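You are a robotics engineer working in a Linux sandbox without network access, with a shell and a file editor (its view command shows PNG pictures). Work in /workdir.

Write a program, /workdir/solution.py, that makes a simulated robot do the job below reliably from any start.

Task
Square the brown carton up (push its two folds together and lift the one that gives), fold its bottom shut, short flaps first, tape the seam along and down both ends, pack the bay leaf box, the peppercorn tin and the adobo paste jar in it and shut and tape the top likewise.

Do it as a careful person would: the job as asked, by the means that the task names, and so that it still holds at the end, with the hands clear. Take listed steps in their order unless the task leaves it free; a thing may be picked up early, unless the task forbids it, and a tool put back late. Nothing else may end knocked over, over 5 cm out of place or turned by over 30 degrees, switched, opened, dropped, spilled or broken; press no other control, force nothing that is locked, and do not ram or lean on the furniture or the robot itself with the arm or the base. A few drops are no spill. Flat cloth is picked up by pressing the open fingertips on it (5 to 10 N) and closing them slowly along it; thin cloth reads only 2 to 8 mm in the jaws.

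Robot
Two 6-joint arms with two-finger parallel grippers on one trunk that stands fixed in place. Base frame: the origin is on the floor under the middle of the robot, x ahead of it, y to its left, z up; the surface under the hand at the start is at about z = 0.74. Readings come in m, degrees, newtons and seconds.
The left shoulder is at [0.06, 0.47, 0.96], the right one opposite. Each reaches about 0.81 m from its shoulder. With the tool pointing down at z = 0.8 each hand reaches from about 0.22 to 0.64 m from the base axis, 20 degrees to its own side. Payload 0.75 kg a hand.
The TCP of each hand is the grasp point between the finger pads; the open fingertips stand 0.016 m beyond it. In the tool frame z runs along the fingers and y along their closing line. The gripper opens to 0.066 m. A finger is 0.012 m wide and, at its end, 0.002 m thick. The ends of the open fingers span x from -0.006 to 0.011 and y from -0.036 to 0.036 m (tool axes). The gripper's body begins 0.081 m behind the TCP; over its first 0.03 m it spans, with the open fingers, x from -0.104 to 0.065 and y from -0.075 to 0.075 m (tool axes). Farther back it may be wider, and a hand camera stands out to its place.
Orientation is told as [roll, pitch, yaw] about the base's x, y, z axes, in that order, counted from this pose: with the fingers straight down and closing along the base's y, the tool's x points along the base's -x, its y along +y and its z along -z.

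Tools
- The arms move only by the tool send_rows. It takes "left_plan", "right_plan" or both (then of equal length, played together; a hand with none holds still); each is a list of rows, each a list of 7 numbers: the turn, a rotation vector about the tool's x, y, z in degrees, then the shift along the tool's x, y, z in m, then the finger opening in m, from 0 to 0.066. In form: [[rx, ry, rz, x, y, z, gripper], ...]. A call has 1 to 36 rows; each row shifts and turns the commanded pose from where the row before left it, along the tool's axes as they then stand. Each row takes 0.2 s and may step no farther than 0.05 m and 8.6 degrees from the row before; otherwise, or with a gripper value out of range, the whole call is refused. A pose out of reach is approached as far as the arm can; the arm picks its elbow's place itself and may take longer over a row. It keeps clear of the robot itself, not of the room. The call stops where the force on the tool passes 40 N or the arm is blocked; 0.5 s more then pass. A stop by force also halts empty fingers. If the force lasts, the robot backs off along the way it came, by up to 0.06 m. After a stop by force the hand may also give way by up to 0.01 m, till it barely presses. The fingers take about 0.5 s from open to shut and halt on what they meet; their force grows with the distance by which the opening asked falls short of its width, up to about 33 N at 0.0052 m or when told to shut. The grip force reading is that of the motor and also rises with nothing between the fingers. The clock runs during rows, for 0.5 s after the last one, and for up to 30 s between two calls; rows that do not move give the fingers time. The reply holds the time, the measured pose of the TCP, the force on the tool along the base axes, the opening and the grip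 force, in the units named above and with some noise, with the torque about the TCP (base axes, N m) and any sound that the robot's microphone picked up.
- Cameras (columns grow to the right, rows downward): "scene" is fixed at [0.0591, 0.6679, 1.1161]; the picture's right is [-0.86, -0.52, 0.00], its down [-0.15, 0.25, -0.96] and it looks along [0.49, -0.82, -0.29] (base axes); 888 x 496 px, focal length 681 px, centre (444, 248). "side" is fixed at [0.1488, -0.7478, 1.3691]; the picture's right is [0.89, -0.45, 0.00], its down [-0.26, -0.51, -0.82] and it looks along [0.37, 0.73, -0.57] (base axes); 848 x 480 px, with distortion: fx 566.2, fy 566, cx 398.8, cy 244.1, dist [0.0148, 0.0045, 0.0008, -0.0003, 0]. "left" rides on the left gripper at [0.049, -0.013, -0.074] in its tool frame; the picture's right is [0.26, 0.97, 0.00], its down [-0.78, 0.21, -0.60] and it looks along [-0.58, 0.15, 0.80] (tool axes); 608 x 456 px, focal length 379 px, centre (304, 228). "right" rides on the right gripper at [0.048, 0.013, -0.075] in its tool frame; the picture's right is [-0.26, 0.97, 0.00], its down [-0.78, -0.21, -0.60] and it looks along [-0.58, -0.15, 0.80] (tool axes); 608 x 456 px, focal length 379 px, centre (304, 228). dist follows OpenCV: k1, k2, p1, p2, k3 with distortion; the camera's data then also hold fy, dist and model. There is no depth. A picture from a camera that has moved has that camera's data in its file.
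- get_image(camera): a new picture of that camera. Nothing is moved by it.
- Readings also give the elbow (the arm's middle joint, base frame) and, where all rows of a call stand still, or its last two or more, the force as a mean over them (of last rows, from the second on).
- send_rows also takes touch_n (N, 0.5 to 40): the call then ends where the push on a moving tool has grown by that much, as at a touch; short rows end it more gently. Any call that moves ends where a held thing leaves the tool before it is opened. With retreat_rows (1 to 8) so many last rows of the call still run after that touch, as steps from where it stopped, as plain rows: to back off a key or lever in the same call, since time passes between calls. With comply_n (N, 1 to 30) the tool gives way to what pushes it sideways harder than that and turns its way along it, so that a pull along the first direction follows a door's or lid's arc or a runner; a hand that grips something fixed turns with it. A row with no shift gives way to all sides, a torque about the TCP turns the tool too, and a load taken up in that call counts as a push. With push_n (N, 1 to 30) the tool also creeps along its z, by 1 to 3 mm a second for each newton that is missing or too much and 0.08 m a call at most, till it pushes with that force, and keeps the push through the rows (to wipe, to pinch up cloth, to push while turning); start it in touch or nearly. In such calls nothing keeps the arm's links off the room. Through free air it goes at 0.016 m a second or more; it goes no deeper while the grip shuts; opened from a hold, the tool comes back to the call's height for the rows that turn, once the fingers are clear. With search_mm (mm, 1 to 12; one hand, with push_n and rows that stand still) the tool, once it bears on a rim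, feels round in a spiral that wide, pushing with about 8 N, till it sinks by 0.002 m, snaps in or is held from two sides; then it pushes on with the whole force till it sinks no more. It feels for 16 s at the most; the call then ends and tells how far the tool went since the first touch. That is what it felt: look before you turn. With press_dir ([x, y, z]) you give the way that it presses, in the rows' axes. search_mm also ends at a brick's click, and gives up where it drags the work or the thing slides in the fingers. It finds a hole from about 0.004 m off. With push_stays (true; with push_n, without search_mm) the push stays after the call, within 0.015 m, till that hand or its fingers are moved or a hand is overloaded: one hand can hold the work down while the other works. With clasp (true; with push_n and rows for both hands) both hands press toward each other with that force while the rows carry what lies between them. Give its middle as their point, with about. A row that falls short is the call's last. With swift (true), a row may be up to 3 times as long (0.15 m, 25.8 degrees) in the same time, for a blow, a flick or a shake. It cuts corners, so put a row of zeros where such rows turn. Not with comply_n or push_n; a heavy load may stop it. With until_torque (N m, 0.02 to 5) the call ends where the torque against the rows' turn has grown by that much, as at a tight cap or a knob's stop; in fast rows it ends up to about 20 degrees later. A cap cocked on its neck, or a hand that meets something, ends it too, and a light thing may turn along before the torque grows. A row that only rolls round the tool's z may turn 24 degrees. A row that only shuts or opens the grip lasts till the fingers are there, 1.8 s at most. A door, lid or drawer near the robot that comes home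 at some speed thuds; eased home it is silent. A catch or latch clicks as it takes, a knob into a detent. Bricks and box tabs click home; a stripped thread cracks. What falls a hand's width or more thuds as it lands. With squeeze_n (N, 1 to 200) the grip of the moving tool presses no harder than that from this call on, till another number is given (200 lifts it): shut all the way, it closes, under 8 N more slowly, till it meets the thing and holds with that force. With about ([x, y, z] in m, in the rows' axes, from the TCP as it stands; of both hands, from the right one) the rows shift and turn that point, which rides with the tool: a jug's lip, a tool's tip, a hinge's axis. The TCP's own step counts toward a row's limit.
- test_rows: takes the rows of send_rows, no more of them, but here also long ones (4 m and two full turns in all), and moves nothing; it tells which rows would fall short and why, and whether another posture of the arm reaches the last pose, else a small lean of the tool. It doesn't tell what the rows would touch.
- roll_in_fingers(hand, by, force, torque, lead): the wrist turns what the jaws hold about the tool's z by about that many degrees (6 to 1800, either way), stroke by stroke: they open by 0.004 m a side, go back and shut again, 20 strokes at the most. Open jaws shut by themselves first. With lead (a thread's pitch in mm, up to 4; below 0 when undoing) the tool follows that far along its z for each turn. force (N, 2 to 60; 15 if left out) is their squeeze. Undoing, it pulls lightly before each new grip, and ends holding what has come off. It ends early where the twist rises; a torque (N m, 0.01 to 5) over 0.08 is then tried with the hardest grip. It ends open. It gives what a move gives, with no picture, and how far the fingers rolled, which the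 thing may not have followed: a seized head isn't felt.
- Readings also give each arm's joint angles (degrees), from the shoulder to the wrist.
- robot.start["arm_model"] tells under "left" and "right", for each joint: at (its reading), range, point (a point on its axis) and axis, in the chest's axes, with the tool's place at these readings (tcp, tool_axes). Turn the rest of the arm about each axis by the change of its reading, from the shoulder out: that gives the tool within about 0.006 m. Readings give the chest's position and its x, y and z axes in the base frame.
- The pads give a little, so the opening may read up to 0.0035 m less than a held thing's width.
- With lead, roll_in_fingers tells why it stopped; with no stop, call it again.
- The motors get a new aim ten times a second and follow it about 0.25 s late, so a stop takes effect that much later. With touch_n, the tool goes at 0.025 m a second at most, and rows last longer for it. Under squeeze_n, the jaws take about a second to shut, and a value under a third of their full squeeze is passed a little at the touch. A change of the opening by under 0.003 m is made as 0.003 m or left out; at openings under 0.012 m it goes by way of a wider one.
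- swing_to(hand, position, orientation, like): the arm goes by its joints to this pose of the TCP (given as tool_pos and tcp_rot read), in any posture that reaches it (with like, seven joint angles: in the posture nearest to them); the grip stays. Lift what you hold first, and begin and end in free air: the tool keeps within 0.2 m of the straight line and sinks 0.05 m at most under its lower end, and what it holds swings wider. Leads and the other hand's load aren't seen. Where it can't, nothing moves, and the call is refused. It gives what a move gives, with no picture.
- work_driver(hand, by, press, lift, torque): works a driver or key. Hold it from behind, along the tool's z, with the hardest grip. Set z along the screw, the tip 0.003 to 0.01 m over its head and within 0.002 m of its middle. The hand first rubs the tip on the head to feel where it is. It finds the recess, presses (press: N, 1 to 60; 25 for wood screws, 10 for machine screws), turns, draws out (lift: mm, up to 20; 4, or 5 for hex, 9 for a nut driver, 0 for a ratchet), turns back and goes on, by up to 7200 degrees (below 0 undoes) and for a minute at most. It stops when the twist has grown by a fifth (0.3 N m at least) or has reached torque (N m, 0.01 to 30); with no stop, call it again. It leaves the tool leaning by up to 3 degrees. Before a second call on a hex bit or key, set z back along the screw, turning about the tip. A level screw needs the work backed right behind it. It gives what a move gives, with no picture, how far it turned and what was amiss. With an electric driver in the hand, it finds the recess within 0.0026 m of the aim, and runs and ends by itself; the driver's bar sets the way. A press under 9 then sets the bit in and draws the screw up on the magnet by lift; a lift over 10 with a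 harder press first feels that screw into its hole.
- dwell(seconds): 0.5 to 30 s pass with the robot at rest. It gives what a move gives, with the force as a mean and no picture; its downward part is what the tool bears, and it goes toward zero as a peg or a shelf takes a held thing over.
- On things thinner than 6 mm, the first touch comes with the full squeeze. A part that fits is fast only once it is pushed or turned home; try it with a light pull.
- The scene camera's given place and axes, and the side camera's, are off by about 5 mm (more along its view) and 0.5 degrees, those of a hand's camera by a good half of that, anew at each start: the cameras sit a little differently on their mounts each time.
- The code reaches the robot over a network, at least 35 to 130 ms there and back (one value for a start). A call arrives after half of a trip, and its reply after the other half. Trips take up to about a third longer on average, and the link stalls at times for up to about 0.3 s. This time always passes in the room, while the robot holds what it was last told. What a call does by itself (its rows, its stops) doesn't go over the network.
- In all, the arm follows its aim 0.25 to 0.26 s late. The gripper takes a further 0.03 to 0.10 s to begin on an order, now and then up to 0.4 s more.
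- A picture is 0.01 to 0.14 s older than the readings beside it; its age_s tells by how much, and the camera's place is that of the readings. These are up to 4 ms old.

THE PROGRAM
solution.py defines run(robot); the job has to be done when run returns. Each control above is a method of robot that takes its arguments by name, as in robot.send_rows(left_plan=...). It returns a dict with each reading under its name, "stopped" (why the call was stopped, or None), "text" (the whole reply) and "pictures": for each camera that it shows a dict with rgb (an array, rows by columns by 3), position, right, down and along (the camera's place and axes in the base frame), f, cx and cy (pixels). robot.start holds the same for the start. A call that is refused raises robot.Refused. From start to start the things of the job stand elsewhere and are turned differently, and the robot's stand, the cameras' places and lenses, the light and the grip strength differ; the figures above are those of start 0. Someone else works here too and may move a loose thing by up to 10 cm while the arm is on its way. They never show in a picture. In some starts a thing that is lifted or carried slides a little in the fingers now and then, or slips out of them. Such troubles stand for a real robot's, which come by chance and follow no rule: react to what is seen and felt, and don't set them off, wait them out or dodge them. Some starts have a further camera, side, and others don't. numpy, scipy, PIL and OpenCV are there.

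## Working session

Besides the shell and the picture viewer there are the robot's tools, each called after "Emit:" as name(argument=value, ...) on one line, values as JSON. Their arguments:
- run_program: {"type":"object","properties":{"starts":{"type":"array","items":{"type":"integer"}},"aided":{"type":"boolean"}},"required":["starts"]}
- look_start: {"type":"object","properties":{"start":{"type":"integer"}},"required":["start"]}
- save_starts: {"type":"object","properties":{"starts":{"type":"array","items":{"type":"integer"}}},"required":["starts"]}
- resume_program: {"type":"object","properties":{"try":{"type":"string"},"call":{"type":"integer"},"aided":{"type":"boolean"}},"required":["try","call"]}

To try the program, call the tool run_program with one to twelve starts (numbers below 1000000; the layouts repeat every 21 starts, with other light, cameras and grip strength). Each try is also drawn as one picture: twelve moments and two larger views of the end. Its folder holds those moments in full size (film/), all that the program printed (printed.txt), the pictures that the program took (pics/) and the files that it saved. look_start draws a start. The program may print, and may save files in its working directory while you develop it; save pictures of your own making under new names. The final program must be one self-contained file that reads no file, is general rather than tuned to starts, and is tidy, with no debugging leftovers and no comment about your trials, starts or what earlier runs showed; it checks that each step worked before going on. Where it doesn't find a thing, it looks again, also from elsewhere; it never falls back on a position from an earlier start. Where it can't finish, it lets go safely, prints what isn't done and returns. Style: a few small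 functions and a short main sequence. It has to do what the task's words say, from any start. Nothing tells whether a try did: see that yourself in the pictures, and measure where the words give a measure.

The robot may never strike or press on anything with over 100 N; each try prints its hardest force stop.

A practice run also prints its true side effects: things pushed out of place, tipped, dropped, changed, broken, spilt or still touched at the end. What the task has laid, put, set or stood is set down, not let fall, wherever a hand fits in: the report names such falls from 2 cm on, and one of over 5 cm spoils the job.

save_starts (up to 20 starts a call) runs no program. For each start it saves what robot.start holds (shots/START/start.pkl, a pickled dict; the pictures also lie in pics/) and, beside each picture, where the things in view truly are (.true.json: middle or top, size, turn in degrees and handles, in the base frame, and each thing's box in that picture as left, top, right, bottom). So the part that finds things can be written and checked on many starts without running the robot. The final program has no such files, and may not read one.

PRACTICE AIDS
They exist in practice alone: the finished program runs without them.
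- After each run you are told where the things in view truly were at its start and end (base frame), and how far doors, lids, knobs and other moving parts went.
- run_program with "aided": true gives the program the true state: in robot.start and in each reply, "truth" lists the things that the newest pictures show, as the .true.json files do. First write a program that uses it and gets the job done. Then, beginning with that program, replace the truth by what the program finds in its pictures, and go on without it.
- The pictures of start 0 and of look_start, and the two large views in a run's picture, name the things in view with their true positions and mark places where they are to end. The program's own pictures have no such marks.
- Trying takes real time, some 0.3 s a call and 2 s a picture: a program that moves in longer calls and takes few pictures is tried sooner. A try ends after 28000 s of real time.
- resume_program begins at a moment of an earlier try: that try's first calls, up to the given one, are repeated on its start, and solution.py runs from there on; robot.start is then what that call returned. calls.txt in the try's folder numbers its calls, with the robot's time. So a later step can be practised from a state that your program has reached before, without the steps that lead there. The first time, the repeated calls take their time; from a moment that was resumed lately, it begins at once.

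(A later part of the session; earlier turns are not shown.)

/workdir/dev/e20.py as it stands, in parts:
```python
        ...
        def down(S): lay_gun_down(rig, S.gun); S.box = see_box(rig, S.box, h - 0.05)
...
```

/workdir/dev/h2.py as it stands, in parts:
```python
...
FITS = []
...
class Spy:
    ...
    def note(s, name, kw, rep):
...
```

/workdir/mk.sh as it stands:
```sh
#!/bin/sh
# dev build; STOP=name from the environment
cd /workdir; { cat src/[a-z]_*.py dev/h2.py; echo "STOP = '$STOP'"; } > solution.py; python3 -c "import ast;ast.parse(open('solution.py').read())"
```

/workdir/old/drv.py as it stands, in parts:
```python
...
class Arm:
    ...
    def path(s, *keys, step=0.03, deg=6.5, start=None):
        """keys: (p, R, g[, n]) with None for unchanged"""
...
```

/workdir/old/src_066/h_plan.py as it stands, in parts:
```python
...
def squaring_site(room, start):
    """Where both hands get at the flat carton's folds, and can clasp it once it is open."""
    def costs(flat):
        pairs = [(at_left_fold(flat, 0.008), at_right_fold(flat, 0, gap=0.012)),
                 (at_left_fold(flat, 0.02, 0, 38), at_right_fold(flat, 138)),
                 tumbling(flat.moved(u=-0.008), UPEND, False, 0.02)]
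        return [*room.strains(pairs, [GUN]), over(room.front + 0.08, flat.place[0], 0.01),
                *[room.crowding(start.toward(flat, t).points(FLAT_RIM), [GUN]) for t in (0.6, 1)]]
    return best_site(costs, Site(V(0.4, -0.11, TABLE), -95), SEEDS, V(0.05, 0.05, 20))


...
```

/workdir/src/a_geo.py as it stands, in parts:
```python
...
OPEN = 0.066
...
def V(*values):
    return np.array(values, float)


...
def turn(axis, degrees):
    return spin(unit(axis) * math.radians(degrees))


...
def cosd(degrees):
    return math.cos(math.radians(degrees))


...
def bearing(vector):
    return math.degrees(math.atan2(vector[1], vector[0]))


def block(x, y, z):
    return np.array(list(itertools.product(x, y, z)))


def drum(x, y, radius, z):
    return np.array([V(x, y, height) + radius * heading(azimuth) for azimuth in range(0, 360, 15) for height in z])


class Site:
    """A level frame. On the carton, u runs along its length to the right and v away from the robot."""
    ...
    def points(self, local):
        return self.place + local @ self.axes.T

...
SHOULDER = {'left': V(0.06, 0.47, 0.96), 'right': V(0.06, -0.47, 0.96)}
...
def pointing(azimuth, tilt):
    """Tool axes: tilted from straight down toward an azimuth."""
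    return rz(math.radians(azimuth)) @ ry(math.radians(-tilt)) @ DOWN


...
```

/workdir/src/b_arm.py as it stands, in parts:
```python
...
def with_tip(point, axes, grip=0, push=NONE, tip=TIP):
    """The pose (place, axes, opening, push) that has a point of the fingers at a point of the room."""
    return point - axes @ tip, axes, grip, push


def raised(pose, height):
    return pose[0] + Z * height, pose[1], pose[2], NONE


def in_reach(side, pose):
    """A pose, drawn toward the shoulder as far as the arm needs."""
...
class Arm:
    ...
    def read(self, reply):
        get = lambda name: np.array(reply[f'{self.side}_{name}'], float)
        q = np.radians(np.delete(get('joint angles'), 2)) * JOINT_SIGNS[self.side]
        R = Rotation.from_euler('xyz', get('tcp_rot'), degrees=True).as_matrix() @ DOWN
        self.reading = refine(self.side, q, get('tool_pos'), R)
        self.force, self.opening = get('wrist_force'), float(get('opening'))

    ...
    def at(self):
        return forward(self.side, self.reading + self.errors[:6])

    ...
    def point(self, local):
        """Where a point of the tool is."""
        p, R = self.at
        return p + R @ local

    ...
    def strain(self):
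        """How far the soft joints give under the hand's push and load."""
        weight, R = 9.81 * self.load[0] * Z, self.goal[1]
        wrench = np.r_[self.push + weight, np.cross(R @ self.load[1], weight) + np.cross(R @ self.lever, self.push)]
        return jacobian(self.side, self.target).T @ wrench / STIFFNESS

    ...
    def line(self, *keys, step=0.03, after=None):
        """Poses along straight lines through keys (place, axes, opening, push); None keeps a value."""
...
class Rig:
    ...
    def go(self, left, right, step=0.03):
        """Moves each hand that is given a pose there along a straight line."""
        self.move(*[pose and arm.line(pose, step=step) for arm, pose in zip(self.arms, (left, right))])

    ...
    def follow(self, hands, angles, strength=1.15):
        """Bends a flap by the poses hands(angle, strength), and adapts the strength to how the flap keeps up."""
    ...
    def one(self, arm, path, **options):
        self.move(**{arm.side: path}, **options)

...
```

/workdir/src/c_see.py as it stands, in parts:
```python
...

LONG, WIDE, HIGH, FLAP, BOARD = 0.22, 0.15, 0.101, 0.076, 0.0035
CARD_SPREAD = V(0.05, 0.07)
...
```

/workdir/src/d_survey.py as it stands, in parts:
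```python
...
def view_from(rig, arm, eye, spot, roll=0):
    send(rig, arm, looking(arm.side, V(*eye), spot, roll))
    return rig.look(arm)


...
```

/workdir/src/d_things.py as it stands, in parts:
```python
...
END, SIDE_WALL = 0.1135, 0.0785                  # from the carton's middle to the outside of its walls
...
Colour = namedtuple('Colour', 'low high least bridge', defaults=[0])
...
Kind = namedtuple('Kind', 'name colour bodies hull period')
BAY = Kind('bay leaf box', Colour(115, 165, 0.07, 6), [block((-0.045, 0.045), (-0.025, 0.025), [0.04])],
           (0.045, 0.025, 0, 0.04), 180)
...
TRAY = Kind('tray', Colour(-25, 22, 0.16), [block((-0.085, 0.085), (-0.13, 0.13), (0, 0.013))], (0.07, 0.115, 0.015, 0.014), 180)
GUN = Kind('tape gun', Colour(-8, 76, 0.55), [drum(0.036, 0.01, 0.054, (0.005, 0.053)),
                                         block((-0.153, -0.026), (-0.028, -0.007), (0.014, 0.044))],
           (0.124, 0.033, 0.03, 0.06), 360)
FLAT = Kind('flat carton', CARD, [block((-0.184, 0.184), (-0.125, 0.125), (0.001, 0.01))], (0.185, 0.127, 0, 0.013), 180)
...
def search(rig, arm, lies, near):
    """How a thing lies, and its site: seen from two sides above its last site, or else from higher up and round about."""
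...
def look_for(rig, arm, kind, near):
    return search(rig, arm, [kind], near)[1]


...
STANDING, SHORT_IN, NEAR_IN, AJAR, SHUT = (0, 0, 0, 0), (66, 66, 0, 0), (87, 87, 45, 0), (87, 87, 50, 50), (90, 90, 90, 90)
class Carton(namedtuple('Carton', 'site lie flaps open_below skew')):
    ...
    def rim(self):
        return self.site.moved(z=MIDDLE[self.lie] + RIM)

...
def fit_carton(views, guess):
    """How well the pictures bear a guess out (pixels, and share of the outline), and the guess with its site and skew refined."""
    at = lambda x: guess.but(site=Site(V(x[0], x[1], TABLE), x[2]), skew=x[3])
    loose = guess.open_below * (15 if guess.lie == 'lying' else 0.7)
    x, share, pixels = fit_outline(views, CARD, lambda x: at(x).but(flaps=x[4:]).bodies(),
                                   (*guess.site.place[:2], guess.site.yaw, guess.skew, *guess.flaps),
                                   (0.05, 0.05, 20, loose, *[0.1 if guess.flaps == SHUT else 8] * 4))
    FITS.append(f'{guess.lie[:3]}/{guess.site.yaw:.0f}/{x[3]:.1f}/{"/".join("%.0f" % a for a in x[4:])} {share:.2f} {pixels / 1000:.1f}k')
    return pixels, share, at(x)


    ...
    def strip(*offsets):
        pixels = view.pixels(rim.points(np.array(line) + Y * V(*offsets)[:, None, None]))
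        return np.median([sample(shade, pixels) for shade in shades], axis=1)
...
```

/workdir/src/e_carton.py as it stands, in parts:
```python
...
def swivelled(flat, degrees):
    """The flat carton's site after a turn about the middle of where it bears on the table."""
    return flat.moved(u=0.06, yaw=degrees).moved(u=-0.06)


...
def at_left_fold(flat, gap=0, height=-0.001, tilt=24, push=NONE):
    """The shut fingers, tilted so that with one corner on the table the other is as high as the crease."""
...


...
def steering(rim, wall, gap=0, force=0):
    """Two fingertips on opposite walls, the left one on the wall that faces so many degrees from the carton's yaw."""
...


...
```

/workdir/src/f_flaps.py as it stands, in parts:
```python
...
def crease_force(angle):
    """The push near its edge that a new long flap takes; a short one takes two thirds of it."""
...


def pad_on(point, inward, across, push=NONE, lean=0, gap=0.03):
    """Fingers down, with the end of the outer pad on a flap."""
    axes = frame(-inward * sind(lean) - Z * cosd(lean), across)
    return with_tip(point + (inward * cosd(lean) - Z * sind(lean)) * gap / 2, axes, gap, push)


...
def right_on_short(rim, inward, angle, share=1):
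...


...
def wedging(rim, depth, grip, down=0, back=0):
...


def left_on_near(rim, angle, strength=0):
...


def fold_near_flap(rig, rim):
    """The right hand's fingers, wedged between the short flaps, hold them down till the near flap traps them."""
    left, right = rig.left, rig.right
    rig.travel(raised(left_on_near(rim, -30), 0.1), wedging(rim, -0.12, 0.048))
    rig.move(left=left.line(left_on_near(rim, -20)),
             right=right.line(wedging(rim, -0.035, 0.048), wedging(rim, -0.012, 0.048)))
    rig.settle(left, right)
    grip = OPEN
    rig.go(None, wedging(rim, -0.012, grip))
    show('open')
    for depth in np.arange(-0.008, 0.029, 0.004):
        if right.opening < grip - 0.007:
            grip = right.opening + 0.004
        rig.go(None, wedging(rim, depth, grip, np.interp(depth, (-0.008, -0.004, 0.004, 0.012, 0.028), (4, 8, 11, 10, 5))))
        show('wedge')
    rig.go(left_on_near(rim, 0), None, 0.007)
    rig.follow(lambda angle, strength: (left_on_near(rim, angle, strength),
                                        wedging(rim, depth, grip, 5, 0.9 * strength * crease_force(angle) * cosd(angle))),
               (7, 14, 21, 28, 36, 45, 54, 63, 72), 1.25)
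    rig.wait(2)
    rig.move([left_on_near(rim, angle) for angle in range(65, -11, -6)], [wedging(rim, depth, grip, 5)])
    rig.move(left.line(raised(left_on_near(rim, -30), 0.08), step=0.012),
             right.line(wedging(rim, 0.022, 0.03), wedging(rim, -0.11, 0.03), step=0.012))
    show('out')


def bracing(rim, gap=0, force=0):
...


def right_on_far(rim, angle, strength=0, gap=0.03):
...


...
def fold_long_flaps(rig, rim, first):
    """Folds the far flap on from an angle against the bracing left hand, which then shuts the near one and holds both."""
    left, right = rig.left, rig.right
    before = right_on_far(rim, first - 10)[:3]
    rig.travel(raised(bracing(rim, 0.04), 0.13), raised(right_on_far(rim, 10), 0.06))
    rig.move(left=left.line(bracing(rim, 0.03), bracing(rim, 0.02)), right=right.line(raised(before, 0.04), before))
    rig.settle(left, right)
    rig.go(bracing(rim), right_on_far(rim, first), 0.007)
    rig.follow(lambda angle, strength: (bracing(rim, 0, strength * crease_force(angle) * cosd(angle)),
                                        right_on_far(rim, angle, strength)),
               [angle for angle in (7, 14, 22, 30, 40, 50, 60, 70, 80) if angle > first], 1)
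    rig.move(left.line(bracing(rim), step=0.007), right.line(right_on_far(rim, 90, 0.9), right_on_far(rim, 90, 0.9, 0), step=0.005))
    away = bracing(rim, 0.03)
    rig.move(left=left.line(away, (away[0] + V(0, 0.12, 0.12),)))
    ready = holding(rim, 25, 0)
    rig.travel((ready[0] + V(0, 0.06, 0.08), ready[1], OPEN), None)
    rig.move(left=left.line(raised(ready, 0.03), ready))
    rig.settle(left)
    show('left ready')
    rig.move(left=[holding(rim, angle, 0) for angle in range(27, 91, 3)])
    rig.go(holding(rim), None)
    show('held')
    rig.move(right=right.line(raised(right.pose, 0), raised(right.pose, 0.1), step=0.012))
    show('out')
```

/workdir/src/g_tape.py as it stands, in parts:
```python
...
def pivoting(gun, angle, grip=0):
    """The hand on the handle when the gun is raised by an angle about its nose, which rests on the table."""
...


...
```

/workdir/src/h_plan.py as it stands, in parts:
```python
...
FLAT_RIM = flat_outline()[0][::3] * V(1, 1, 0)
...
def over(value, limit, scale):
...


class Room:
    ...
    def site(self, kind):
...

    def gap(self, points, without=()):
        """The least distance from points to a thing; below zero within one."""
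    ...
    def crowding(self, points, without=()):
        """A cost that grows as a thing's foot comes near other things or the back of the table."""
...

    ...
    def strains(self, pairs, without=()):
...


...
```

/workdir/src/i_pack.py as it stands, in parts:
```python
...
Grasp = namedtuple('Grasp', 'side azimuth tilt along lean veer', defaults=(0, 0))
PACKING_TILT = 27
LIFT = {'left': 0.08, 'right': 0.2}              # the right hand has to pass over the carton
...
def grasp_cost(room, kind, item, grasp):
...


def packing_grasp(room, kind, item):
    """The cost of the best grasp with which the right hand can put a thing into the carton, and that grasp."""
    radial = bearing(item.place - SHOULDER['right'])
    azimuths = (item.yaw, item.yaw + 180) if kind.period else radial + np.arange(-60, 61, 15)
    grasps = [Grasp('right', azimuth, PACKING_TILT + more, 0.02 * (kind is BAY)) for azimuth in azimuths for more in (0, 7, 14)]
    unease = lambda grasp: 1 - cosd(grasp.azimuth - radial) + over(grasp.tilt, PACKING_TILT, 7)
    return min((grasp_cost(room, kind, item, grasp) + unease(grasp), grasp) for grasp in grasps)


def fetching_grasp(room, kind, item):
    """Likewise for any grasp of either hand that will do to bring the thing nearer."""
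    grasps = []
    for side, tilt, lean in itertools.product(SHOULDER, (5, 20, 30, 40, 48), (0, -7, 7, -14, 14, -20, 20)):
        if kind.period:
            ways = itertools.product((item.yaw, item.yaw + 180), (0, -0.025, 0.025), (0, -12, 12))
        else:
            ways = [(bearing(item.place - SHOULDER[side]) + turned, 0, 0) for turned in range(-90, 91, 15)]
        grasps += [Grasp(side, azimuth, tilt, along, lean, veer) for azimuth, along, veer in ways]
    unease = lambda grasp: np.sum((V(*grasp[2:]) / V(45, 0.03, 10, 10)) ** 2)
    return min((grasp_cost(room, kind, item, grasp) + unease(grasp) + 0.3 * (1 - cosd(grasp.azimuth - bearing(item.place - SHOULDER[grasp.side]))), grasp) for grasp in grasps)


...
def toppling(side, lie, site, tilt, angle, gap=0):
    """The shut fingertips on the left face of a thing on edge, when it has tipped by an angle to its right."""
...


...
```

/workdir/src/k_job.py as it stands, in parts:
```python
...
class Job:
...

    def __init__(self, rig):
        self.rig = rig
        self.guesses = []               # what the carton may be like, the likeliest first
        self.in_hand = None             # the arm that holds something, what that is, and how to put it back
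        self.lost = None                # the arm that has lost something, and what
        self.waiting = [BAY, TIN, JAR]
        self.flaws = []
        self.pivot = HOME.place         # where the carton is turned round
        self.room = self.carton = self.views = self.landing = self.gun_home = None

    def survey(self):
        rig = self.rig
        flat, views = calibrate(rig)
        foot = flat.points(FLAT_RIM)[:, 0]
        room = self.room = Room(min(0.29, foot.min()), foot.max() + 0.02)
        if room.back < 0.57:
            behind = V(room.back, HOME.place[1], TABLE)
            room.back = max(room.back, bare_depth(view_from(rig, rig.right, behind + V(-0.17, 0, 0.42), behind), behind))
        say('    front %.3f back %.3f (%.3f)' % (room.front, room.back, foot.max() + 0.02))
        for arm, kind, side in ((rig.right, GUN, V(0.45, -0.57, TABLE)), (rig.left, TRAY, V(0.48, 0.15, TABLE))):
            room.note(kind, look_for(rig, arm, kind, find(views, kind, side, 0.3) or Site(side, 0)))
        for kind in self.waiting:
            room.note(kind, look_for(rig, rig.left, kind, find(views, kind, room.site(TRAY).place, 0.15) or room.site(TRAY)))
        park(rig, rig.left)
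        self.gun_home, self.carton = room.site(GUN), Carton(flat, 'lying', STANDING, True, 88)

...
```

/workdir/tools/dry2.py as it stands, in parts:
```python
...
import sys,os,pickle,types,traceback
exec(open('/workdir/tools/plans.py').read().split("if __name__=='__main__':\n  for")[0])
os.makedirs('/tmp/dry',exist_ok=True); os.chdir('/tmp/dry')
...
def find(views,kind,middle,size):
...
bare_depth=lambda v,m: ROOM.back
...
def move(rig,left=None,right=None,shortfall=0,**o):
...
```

```bash
cd /workdir && cat > tools/clean.py <<'EOF'
"""Builds the final program from src/ without the development logging."""
import ast, glob, re, sys
text = '\n\n\n'.join(open(f).read().strip('\n') for f in sorted(glob.glob('/workdir/src/[a-z]_*.py'))) + '\n'
def debug(node):
    if not isinstance(node, ast.Expr): return False
    call = node.value.body if isinstance(node.value, ast.IfExp) else node.value
    return isinstance(call, ast.Call) and ast.unparse(call.func) in ('show', 'say', 'told', 'peek', 'FITS.append')
drop = {n for node in ast.walk(ast.parse(text)) if debug(node) for n in range(node.lineno, node.end_lineno + 1)}
text = '\n'.join(line for n, line in enumerate(text.split('\n'), 1) if n not in drop)
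text = re.sub(r'\n{4,}', '\n\n\n', text)
tree = ast.parse(text)
assert not re.search(r'\b(show|say|told|peek|FITS|SPY|traceback|truth)\b[.(\[]', text)
open(sys.argv[1], 'w').write(text)
names = [n.id for n in ast.walk(tree) if isinstance(n, ast.Name) and isinstance(n.ctx, ast.Load)] + [n.attr for n in ast.walk(tree) if isinstance(n, ast.Attribute) and isinstance(n.ctx, ast.Load)]
for node in ast.walk(tree):
    if isinstance(node, (ast.FunctionDef, ast.ClassDef)) and node.name not in names and node.name not in ('run', '__init__'): print('unused', node.name)
    if isinstance(node, ast.FunctionDef):
        loads = {n.id for n in ast.walk(node) if isinstance(n, ast.Name) and isinstance(n.ctx, ast.Load)}
        for n in ast.walk(node):
            name = n.id if isinstance(n, ast.Name) and isinstance(n.ctx, ast.Store) else n.arg if isinstance(n, ast.arg) else '_'
            if name not in loads and name not in ('_', 'self'): print('unused local', node.name, name)
for node in tree.body:
    if isinstance(node, ast.Assign):
        for n in ast.walk(node):
            if isinstance(n, ast.Name) and isinstance(n.ctx, ast.Store) and n.id not in names: print('unused global', n.id)
print(text.count('\n'), 'lines;', sum(len(l) > 120 for l in text.split('\n')), 'over 120')
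EOF
python3 tools/clean.py /tmp/final.py; awk 'length>120 {print FILENAME":"FNR": "$0}' /tmp/final.py | sed 's/^\/tmp\/final.py://'; python3 -m pyflakes --version 2>&1 | head -1
```

```text
unused global HIGH
2126 lines; 38 over 120
484:     finger = np.vstack([block((-0.002 - 0.02 * t, 0.007 + 0.026 * t), opening / 2 + V(0.003 * t, 0.002 + 0.022 * t), [z])
562:     """Score and site at which the ground plan of convex bodies, with a rim of something else, best matches a plan view."""
793: TRAY = Kind('tray', Colour(-25, 22, 0.16), [block((-0.085, 0.085), (-0.13, 0.13), (0, 0.013))], (0.07, 0.115, 0.015, 0.014), 180)
797: FLAT = Kind('flat carton', CARD, [block((-0.184, 0.184), (-0.125, 0.125), (0.001, 0.01))], (0.185, 0.127, 0, 0.013), 180)
810: GUN_UPSIDE_DOWN = GUN._replace(bodies=[np.array([point for point in drum(0.036, -0.01, 0.054, (0.005, 0.053)) if point[1] < -0.023]),
811:                                        block((-0.153, -0.044), (0.007, 0.028), (0.014, 0.044))])   # its plate hides the rest
816:                    *[tipped(GUN, GUN_PARTS, heading(up), forward, (0.15, 0.025, 0.1)) for up, forward in ((-68, X), (-140, X), (83, -X))]]}
837:     """How a thing lies, and its site: seen from two sides above its last site, or else from higher up and round about."""
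839:     for du, dv, height in ((0, 0, 0), (0, 0, 0), (0, 0, 0.1), (0, 0.12, 0.1), (0, -0.12, 0.1), (-0.12, 0, 0.1), (0.12, 0, 0.1)):
877: STANDING, SHORT_IN, NEAR_IN, AJAR, SHUT = (0, 0, 0, 0), (66, 66, 0, 0), (87, 87, 45, 0), (87, 87, 50, 50), (90, 90, 90, 90)
915:     """How well the pictures bear a guess out (pixels, and share of the outline), and the guess with its site and skew refined."""
938:     contrast = np.mean([np.linalg.norm(strip(*side * V(0.005, 0.01, 0.015)) - strip(*side * V(0.033, 0.037, 0.041)), axis=0)
983:     return with_tip(swivelled(flat, degrees * share).at(0.215, edge, 0.004), turn(flat.u, lean) @ pointing(flat.yaw + 180, 0))
1038:     """Pushes the folds together at their creases and lifts the right one till it gives; returns how the fingers are set."""
1074:     rig.move(left=left.line(*[at_left_fold(flat, gap, height, 38) for gap, height in ((0.01, 0.006), (0.04, 0.09), (0.15, 0.17))]))
1234:         rig.go(None, wedging(rim, depth, grip, np.interp(depth, (-0.008, -0.004, 0.004, 0.012, 0.028), (4, 8, 11, 10, 5))))
1237:                                         wedging(rim, depth, grip, 5, 0.9 * strength * crease_force(angle) * cosd(angle))),
1264:     """Folds the far flap on from an angle against the bracing left hand, which then shuts the near one and holds both."""
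1274:     rig.move(left.line(bracing(rim), step=0.007), right.line(right_on_far(rim, 90, 0.9), right_on_far(rim, 90, 0.9, 0), step=0.005))
1446: HAND_POINTS = np.vstack([block(*[np.linspace(low, high, 2 + int((high - low) / 0.035)) for low, high in part]) for part in (
1499:         """A cost that grows as a hand nears the end of its reach, a straight wrist, the robot's own frame or a thing."""
1514:     """The site with the least sum of costs, and otherwise nearest to one that is liked; the present one if that will do."""
1528:     """Where both hands get at the flat carton's folds and can clasp it once it is open; it is slid there, then swivelled."""
1552:     return [(left_on_short(rim, 80), right_on_short(rim, -rim.u, -18)), (left_on_near(rim, -30), wedging(rim, -0.12, OPEN)),
1581:         return [*room.strains(pairs, [GUN]), room.crowding(box.points(block((-END, 0, END), (-0.055, 0.127), [0])), [GUN])]
1588:         pairs = [steering(rim, wall, 0.015) for stop, came in ((Site(box.place, -130), 180), (Site(box.place, -220), 270))
1610:         return [*[alone.strain('right', pose, margin=0.022) for pose in poses], over(home.place[1] - gun.place[1], 0.19, 0.005),
1611:                 over(-alone.gap(flat.points(FLAT_RIM)), -0.03, 0.008), alone.strain('right', raised(pivoting(gun, 44), 0.07), [GUN])]
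1642:     grasps = [Grasp('right', azimuth, PACKING_TILT + more, 0.02 * (kind is BAY)) for azimuth in azimuths for more in (0, 7, 14)]
1657:     return min((grasp_cost(room, kind, item, grasp) + unease(grasp) + 0.3 * (1 - cosd(grasp.azimuth - bearing(item.place - SHOULDER[grasp.side]))), grasp) for grasp in grasps)
1661:     """The cost of the best free spot where the right hand can take a thing over, that spot, and the grasp that sets it down."""
1670:             cost += min(grasp_cost(room, kind, item, Grasp('right', yaw, PACKING_TILT + more, 0.02 * (kind is BAY))) + more / 7
1719:     rig.one(arm, arm.line(*[(None, None, OPEN)] * 4, in_reach(arm.side, raised((*arm.goal, OPEN), LIFT[arm.side])), step=0.015))
1754:     rig.move(right=arm.line(*[(None, None, 0.062)] * 4, at(0.04, 0.042, 0.04, 9), *way_in[2::-1], at(0, 0.018, 0.21), step=0.012))
1774:                 + over(room.front + 0.03, landing[:, 0].mean(), 0.005) + 10 * (way is not site and lie.period > 180) + tilt / 15)
1782:     rig.one(arm, arm.line(*[toppling(arm.side, lie, site, tilt, angle) for angle in np.linspace(0, last, 9)], step=0.005))
1825:             room.back = max(room.back, bare_depth(view_from(rig, rig.right, behind + V(-0.17, 0, 0.42), behind), behind))
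1829:             room.note(kind, look_for(rig, rig.left, kind, find(views, kind, room.site(TRAY).place, 0.15) or room.site(TRAY)))
python3.13: No module named pyflakes
```

```bash
cd /workdir && cp -r src /tmp/src_before && cat > /tmp/e4.py <<'EOF'
import sys, glob; sys.path.insert(0,'/workdir/tools')
def S(a,b):
    hits=[f for f in glob.glob('/workdir/src/*.py') if a in open(f).read()]
    assert len(hits)==1,(a,hits); s=open(hits[0]).read(); assert s.count(a)==1,a; open(hits[0],'w').write(s.replace(a,b))
S("""    finger = np.vstack([block((-0.002 - 0.02 * t, 0.007 + 0.026 * t), opening / 2 + V(0.003 * t, 0.002 + 0.022 * t), [z])
                        for t, z in ((0, 0.016), (0.25, 0.003), (0.5, -0.01), (1, -0.036), (1, -0.06))])
""","""    sections = [block((-0.002 - 0.02 * t, 0.007 + 0.026 * t), opening / 2 + V(0.003 * t, 0.002 + 0.022 * t), [z])
                for t, z in ((0, 0.016), (0.25, 0.003), (0.5, -0.01), (1, -0.036), (1, -0.06))]
    finger = np.vstack(sections)
""")
S("Score and site at which the ground plan of convex bodies, with a rim of something else, best matches a plan view.","Score and site at which convex bodies, with a rim of something else round them, best match a plan view.")
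S("LONG, WIDE, HIGH, FLAP, BOARD = 0.22, 0.15, 0.101, 0.076, 0.0035","LONG, WIDE, FLAP, BOARD = 0.22, 0.15, 0.076, 0.0035")
S("(0, 0.013))], (0.07, 0.115, 0.015, 0.014), 180)","(0, 0.013))],\n            (0.07, 0.115, 0.015, 0.014), 180)")
S("""GUN = Kind('tape gun', Colour(-8, 76, 0.55), [drum(0.036, 0.01, 0.054, (0.005, 0.053)),
                                         block((-0.153, -0.026), (-0.028, -0.007), (0.014, 0.044))],
""","""GUN = Kind('tape gun', Colour(-8, 76, 0.55),
           [drum(0.036, 0.01, 0.054, (0.005, 0.053)), block((-0.153, -0.026), (-0.028, -0.007), (0.014, 0.044))],
""")
S("(0.001, 0.01))], (0.185, 0.127, 0, 0.013), 180)","(0.001, 0.01))],\n            (0.185, 0.127, 0, 0.013), 180)")
S("""GUN_UPSIDE_DOWN = GUN._replace(bodies=[np.array([point for point in drum(0.036, -0.01, 0.054, (0.005, 0.053)) if point[1] < -0.023]),
                                       block((-0.153, -0.044), (0.007, 0.028), (0.014, 0.044))])   # its plate hides the rest
""","""GUN_UPSIDE_DOWN = GUN._replace(bodies=[          # its plate hides most of the roll
    np.array([point for point in drum(0.036, -0.01, 0.054, (0.005, 0.053)) if point[1] < -0.023]),
    block((-0.153, -0.044), (0.007, 0.028), (0.014, 0.044))])
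""")
S("(0.15, 0.025, 0.1)) for up, forward in","(0.15, 0.025, 0.1))\n                     for up, forward in")
S("How a thing lies, and its site: seen from two sides above its last site, or else from higher up and round about.","How a thing lies, and its site: seen twice from above its last site, or else from higher up and round about.")
S("""    for du, dv, height in ((0, 0, 0), (0, 0, 0), (0, 0, 0.1), (0, 0.12, 0.1), (0, -0.12, 0.1), (-0.12, 0, 0.1), (0.12, 0, 0.1)):
""","""    for du, dv, height in ((0, 0, 0), (0, 0, 0), (0, 0, 0.1),
                           (0, 0.12, 0.1), (0, -0.12, 0.1), (-0.12, 0, 0.1), (0.12, 0, 0.1)):
""")
S("STANDING, SHORT_IN, NEAR_IN, AJAR, SHUT = (0, 0, 0, 0), (66, 66, 0, 0), (87, 87, 45, 0), (87, 87, 50, 50), (90, 90, 90, 90)",
  "STANDING, SHORT_IN, NEAR_IN = (0, 0, 0, 0), (66, 66, 0, 0), (87, 87, 45, 0)\nAJAR, SHUT = (87, 87, 50, 50), (90, 90, 90, 90)")
S("How well the pictures bear a guess out (pixels, and share of the outline), and the guess with its site and skew refined.","How well the pictures bear a guess out (pixels, and share of the outline), and the guess refined.")
S("""    contrast = np.mean([np.linalg.norm(strip(*side * V(0.005, 0.01, 0.015)) - strip(*side * V(0.033, 0.037, 0.041)), axis=0)
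                        for side in (-1, 1)], axis=0)
""","""    steps = [strip(*side * V(0.005, 0.01, 0.015)) - strip(*side * V(0.033, 0.037, 0.041)) for side in (-1, 1)]
    contrast = np.linalg.norm(steps, axis=1).mean(0)
""")
S("""    return with_tip(swivelled(flat, degrees * share).at(0.215, edge, 0.004), turn(flat.u, lean) @ pointing(flat.yaw + 180, 0))
""","""    point = swivelled(flat, degrees * share).at(0.215, edge, 0.004)
    return with_tip(point, turn(flat.u, lean) @ pointing(flat.yaw + 180, 0))
""")
S("Pushes the folds together at their creases and lifts the right one till it gives; returns how the fingers are set.","Pushes the folds together and lifts the right one till it gives; returns how the fingers are set.")
S("""    rig.move(left=left.line(*[at_left_fold(flat, gap, height, 38) for gap, height in ((0.01, 0.006), (0.04, 0.09), (0.15, 0.17))]))
""","""    away = [at_left_fold(flat, gap, height, 38) for gap, height in ((0.01, 0.006), (0.04, 0.09), (0.15, 0.17))]
    rig.move(left=left.line(*away))
""")
S("""        rig.go(None, wedging(rim, depth, grip, np.interp(depth, (-0.008, -0.004, 0.004, 0.012, 0.028), (4, 8, 11, 10, 5))))
""","""        down = np.interp(depth, (-0.008, -0.004, 0.004, 0.012, 0.028), (4, 8, 11, 10, 5))
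        rig.go(None, wedging(rim, depth, grip, down))
""")
S("""    rig.follow(lambda angle, strength: (left_on_near(rim, angle, strength),
                                        wedging(rim, depth, grip, 5, 0.9 * strength * crease_force(angle) * cosd(angle))),
""","""    rig.follow(lambda angle, strength: (left_on_near(rim, angle, strength),
                                        wedging(rim, depth, grip, 5, 0.9 * strength * level_force(angle))),
""")
S("(bracing(rim, 0, strength * crease_force(angle) * cosd(angle)),","(bracing(rim, 0, strength * level_force(angle)),")
S("def pad_on(","""def level_force(angle):
    \"\"\"The part of that push that would shove the carton, and that the other hand has to meet.\"\"\"
    return crease_force(angle) * cosd(angle)


def pad_on(""")
S("Folds the far flap on from an angle against the bracing left hand, which then shuts the near one and holds both.","Folds the far flap on from an angle; the left hand braces, then shuts the near flap and holds both.")
S("step=0.007), right.line(right_on_far(rim, 90, 0.9),","step=0.007),\n             right.line(right_on_far(rim, 90, 0.9),")
S("""HAND_POINTS = np.vstack([block(*[np.linspace(low, high, 2 + int((high - low) / 0.035)) for low, high in part]) for part in (
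    ((-0.017, 0.027), (-0.075, 0.075), (-0.1, -0.076)), ((0.027, 0.068), (-0.035, 0.035), (-0.095, -0.073)),
    ((-0.04, 0.035), (-0.035, 0.035), (-0.23, -0.1)), ((-0.12, -0.063), (-0.045, 0.045), (-0.142, -0.1)))])
""","""HAND_PARTS = (((-0.017, 0.027), (-0.075, 0.075), (-0.1, -0.076)), ((0.027, 0.068), (-0.035, 0.035), (-0.095, -0.073)),
              ((-0.04, 0.035), (-0.035, 0.035), (-0.23, -0.1)), ((-0.12, -0.063), (-0.045, 0.045), (-0.142, -0.1)))
HAND_POINTS = np.vstack([block(*[np.linspace(low, high, 2 + int((high - low) / 0.035)) for low, high in part])
                         for part in HAND_PARTS])
""")
S("A cost that grows as a hand nears the end of its reach, a straight wrist, the robot's own frame or a thing.","A cost that grows as a hand nears the end of its reach, a straight wrist, the robot's frame or a thing.")
S("The site with the least sum of costs, and otherwise nearest to one that is liked; the present one if that will do.","The site with the least costs and nearest to one that is liked; the present one if that will do.")
S("Where both hands get at the flat carton's folds and can clasp it once it is open; it is slid there, then swivelled.","Where both hands get at the flat carton's folds, and can clasp it once it is open.")
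S("""right_on_short(rim, -rim.u, -18)), (left_on_near(rim, -30), wedging(rim, -0.12, OPEN)),
            (left_on_near(rim, 72), wedging(rim, 0, OPEN)), (bracing""","""right_on_short(rim, -rim.u, -18)),
            (left_on_near(rim, -30), wedging(rim, -0.12, OPEN)),
            (left_on_near(rim, 72), wedging(rim, 0, OPEN)),
            (bracing""")
S("""        return [*room.strains(pairs, [GUN]), room.crowding(box.points(block((-END, 0, END), (-0.055, 0.127), [0])), [GUN])]
""","""        foot = box.points(block((-END, 0, END), (-0.055, 0.127), [0]))
        return [*room.strains(pairs, [GUN]), room.crowding(foot, [GUN])]
""")
S("""        pairs = [steering(rim, wall, 0.015) for stop, came in ((Site(box.place, -130), 180), (Site(box.place, -220), 270))
""","""        pairs = [steering(rim, wall, 0.015)
                 for stop, came in ((Site(box.place, -130), 180), (Site(box.place, -220), 270))
""")
S("""        return [*[alone.strain('right', pose, margin=0.022) for pose in poses], over(home.place[1] - gun.place[1], 0.19, 0.005),
                over(-alone.gap(flat.points(FLAT_RIM)), -0.03, 0.008), alone.strain('right', raised(pivoting(gun, 44), 0.07), [GUN])]
""","""        return [*[alone.strain('right', pose, margin=0.022) for pose in poses],
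                over(home.place[1] - gun.place[1], 0.19, 0.005),
                over(-alone.gap(flat.points(FLAT_RIM)), -0.03, 0.008),
                alone.strain('right', raised(pivoting(gun, 44), 0.07), [GUN])]
""")
S("def packing_grasp(","""def tilted(kind, azimuth, more):
    \"\"\"A grasp that will do for packing.\"\"\"
    return Grasp('right', azimuth, PACKING_TILT + more, 0.02 * (kind is BAY))


def packing_grasp(""")
S("[Grasp('right', azimuth, PACKING_TILT + more, 0.02 * (kind is BAY)) for azimuth","[tilted(kind, azimuth, more) for azimuth")
S("""min(grasp_cost(room, kind, item, Grasp('right', yaw, PACKING_TILT + more, 0.02 * (kind is BAY))) + more / 7
                        for more in (0, 7))""","min(grasp_cost(room, kind, item, tilted(kind, yaw, more)) + more / 7 for more in (0, 7))")
S("""    unease = lambda grasp: np.sum((V(*grasp[2:]) / V(45, 0.03, 10, 10)) ** 2)
    return min((grasp_cost(room, kind, item, grasp) + unease(grasp) + 0.3 * (1 - cosd(grasp.azimuth - bearing(item.place - SHOULDER[grasp.side]))), grasp) for grasp in grasps)
""","""    twist = lambda grasp: 0.3 * (1 - cosd(grasp.azimuth - bearing(item.place - SHOULDER[grasp.side])))
    unease = lambda grasp: np.sum((V(*grasp[2:]) / V(45, 0.03, 10, 10)) ** 2) + twist(grasp)
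    return min((grasp_cost(room, kind, item, grasp) + unease(grasp), grasp) for grasp in grasps)
""")
S("The cost of the best free spot where the right hand can take a thing over, that spot, and the grasp that sets it down.","The best free spot for the right hand to take a thing over: its cost, its site and the grasp to set it down.")
S("""    rig.one(arm, arm.line(*[(None, None, OPEN)] * 4, in_reach(arm.side, raised((*arm.goal, OPEN), LIFT[arm.side])), step=0.015))
""","""    clear = in_reach(arm.side, raised((*arm.goal, OPEN), LIFT[arm.side]))
    rig.one(arm, arm.line(*[(None, None, OPEN)] * 4, clear, step=0.015))
""")
S("""    rig.move(right=arm.line(*[(None, None, 0.062)] * 4, at(0.04, 0.042, 0.04, 9), *way_in[2::-1], at(0, 0.018, 0.21), step=0.012))
""","""    way_back = [at(0.04, 0.042, 0.04, 9), *way_in[2::-1], at(0, 0.018, 0.21)]
    rig.move(right=arm.line(*[(None, None, 0.062)] * 4, *way_back, step=0.012))
""")
S("""0.005) + 10 * (way is not site and lie.period > 180) + tilt / 15)""","""0.005)
                + 10 * (way is not site and lie.period > 180) + tilt / 15)""")
S("""    rig.one(arm, arm.line(*[toppling(arm.side, lie, site, tilt, angle) for angle in np.linspace(0, last, 9)], step=0.005))
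""","""    arc = [toppling(arm.side, lie, site, tilt, angle) for angle in np.linspace(0, last, 9)]
    rig.one(arm, arm.line(*arc, step=0.005))
""")
S("""            room.back = max(room.back, bare_depth(view_from(rig, rig.right, behind + V(-0.17, 0, 0.42), behind), behind))
""","""            view = view_from(rig, rig.right, behind + V(-0.17, 0, 0.42), behind)
            room.back = max(room.back, bare_depth(view, behind))
""")
S("""        for kind in self.waiting:
            room.note(kind, look_for(rig, rig.left, kind, find(views, kind, room.site(TRAY).place, 0.15) or room.site(TRAY)))
""","""        tray = room.site(TRAY)
        for kind in self.waiting:
            room.note(kind, look_for(rig, rig.left, kind, find(views, kind, tray.place, 0.15) or tray))
""")
EOF
python3 /tmp/e4.py; python3 tools/clean.py /tmp/final.py; awk 'length>120 {print FNR": "$0}' /tmp/final.py; grep -n "HIGH\|pick" tools/dry2.py dev/h2.py | cut -c1-200; ./mk.sh; ./dry | cut -c1-250
```

```text
2160 lines; 0 over 120
tools/dry2.py:2:import sys,os,pickle,types,traceback
tools/dry2.py:16:    def __init__(s): s.start=pickle.load(open('/workdir/shots/0/start.pkl','rb')); s.t=0; s.n=0
tools/dry2.py:67:            r=Room(0,0); r.things={k:v for k,v in job.room.things.items() if k!='carton' and not (k=='tape gun' and 'gun' in fr.f_code.co_name) and not(STEP.startswith('pack') and fr.
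dev/h2.py:1:import os, pickle, time, traceback, io
dev/h2.py:18:        arms = {a.side: pickle.loads(pickle.dumps(a.__dict__)) for a in (s.rig.left, s.rig.right)} if s.rig else None
dev/h2.py:63:    finally: pickle.dump(SPY.log, open('log.pkl', 'wb'))
# 0 t 1114 calls 517 b_spin:steer:202 l j5 11; pack1:close_on:94 l tray -8 bay leaf box 3 peppercorn tin 6; pack1:close_on:95 l tray -0 bay leaf box -23; pack1:turn_in_place:124 l tray -1 bay leaf box -25; pack1:release:116 l tray -0 bay leaf box -7 
# 2 t 1092 calls 507 pack1:close_on:94 l tray 0; pack1:close_on:95 l tray 0 bay leaf box -25; pack1:lift_up:105 l tray 3 bay leaf box -23
# 4 t 1142 calls 507 pack1:close_on:94 l tray -4 bay leaf box 3 peppercorn tin 5; pack1:close_on:95 l tray -0 bay leaf box -24; t_tape1:fold_long_flaps:125 l platform 8; t_tape1:fold_long_flaps:134 l platform 8
# 6 t 1067 calls 499 
# 8 t 1077 calls 500 pack1:close_on:94 r tray 5 adobo paste jar -3; pack1:close_on:95 r tray 5 peppercorn tin -21 adobo paste jar 3; pack1:lift_up:105 r peppercorn tin -21 adobo paste jar 3; pack2:close_on:94 r tray 5; pack2:close_on:95 r tray 5 adob
# 10 t 1116 calls 508 pack1:close_on:94 l tray -0; pack1:close_on:95 l tray -0 bay leaf box -25
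# 12 t 1124 calls 513 pack3:close_on:94 r tray 5; pack3:close_on:95 r tray 5 adobo paste jar -23; pack3:put_in:148 r span 0.589; pack3:put_in:150 r span 0.586; pack3:put_in:157 r span 0.593; pack3:_ip:40 r span 0.590
# 14 t 1109 calls 512 square:square:115 l peppercorn tin 5; square:square:124 l peppercorn tin 6; pack1:close_on:94 r tray -0 peppercorn tin 5; pack1:close_on:95 r tray -0 bay leaf box -24; pack1:lift_up:105 r tray 3 bay leaf box -23; pack2:close_on:
# 16 t 1120 calls 514 t_tape1:fold_long_flaps:125 l platform 7; t_tape1:fold_long_flaps:134 l platform 7; t_spin:steer:202 l platform 5; t_spin:steer:204 l platform 5; t_spin:steer:205 l platform 9; t_spin:steer:208 l platform 9; t_spin:steer:202 l p
# 18 t 1139 calls 519 
# 20 t 1059 calls 481 pack1:close_on:94 l tray -4 bay leaf box 6; pack2:close_on:95 l tray 5 peppercorn tin -25; pack2:lift_up:105 l peppercorn tin -23
# 1 t 1127 calls 501 b_spin:steer:202 l j5 11; pack1:close_on:94 l tray -4 bay leaf box 6; pack1:close_on:95 l tray 0 bay leaf box -25; pack1:lift_up:105 l tray 3 bay leaf box -23; pack1:close_on:95 r bay leaf box -24; pack1:lift_up:105 r bay leaf bo
# 3 t 1141 calls 511 pack1:close_on:94 l tray 5; pack1:close_on:95 l tray 5 peppercorn tin -23; pack1:lift_up:105 l peppercorn tin -22; pack1:close_on:95 r peppercorn tin -25; pack1:lift_up:105 r peppercorn tin -23; pack2:close_on:95 l tray 5 adobo p
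# 5 t 1140 calls 518 pack1:close_on:94 l tray 0; pack2:close_on:95 l tray 5 peppercorn tin -23; pack2:lift_up:105 l peppercorn tin -22
# 7 t 1154 calls 516 square:swivel:34 r platform 9; square:swivel:36 r platform 9; square:swivel:37 r platform 10; pack1:close_on:94 l tray -0; pack1:close_on:95 l tray -0 bay leaf box -25
# 9 t 1136 calls 519 pack1:close_on:95 l tray 0 bay leaf box -23; pack1:lift_up:105 l tray 3 bay leaf box -22; pack3:close_on:95 l tray 5 adobo paste jar -22; t_tape1:fold_long_flaps:125 l platform 12; t_tape1:fold_long_flaps:134 l platform 12; t_spi
# 11 t 1125 calls 501 
# 13 t 1128 calls 519 pack3:close_on:95 l tray 5 adobo paste jar -25; pack3:lift_up:105 l adobo paste jar -23
# 15 t 1117 calls 501 t_spin:steer:202 l platform 11
# 17 t 1071 calls 494 square:square:115 l bay leaf box -8; square:square:124 l tray 5 bay leaf box -0; stand:tumble:180 l bay leaf box 5; pack1:close_on:94 r tray -0; pack1:close_on:95 r tray -0 bay leaf box -24; pack1:lift_up:105 r tray 3 bay leaf b
# 19 t 1129 calls 489 pack1:close_on:94 l tray 1 bay leaf box 5; pack1:close_on:95 l tray 1 bay leaf box -25; pack1:lift_up:105 l tray 4 bay leaf box -22
```

```bash
cd /workdir; ls; ls runs | tail -5; wc -l src/*.py solution.py; df -h /workdir | tail -1
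```

```text
calib1.pkl
dev
dry
last
lg
lq
mk.sh
mkt.sh
old
pics
rs
runs
shots
solution.py
src
start0
tm
tools
view
079_start450
079_start451
079_start452
080_start444
081_start444
   200 src/a_geo.py
   256 src/b_arm.py
   280 src/c_see.py
    42 src/d_survey.py
   194 src/d_things.py
   212 src/e_carton.py
   146 src/f_flaps.py
   170 src/g_tape.py
   179 src/h_plan.py
   206 src/i_pack.py
   301 src/k_job.py
    33 src/z_main.py
  2283 solution.py
  4502 total
/dev/vda        252G  4.6G   77G   6% /
```

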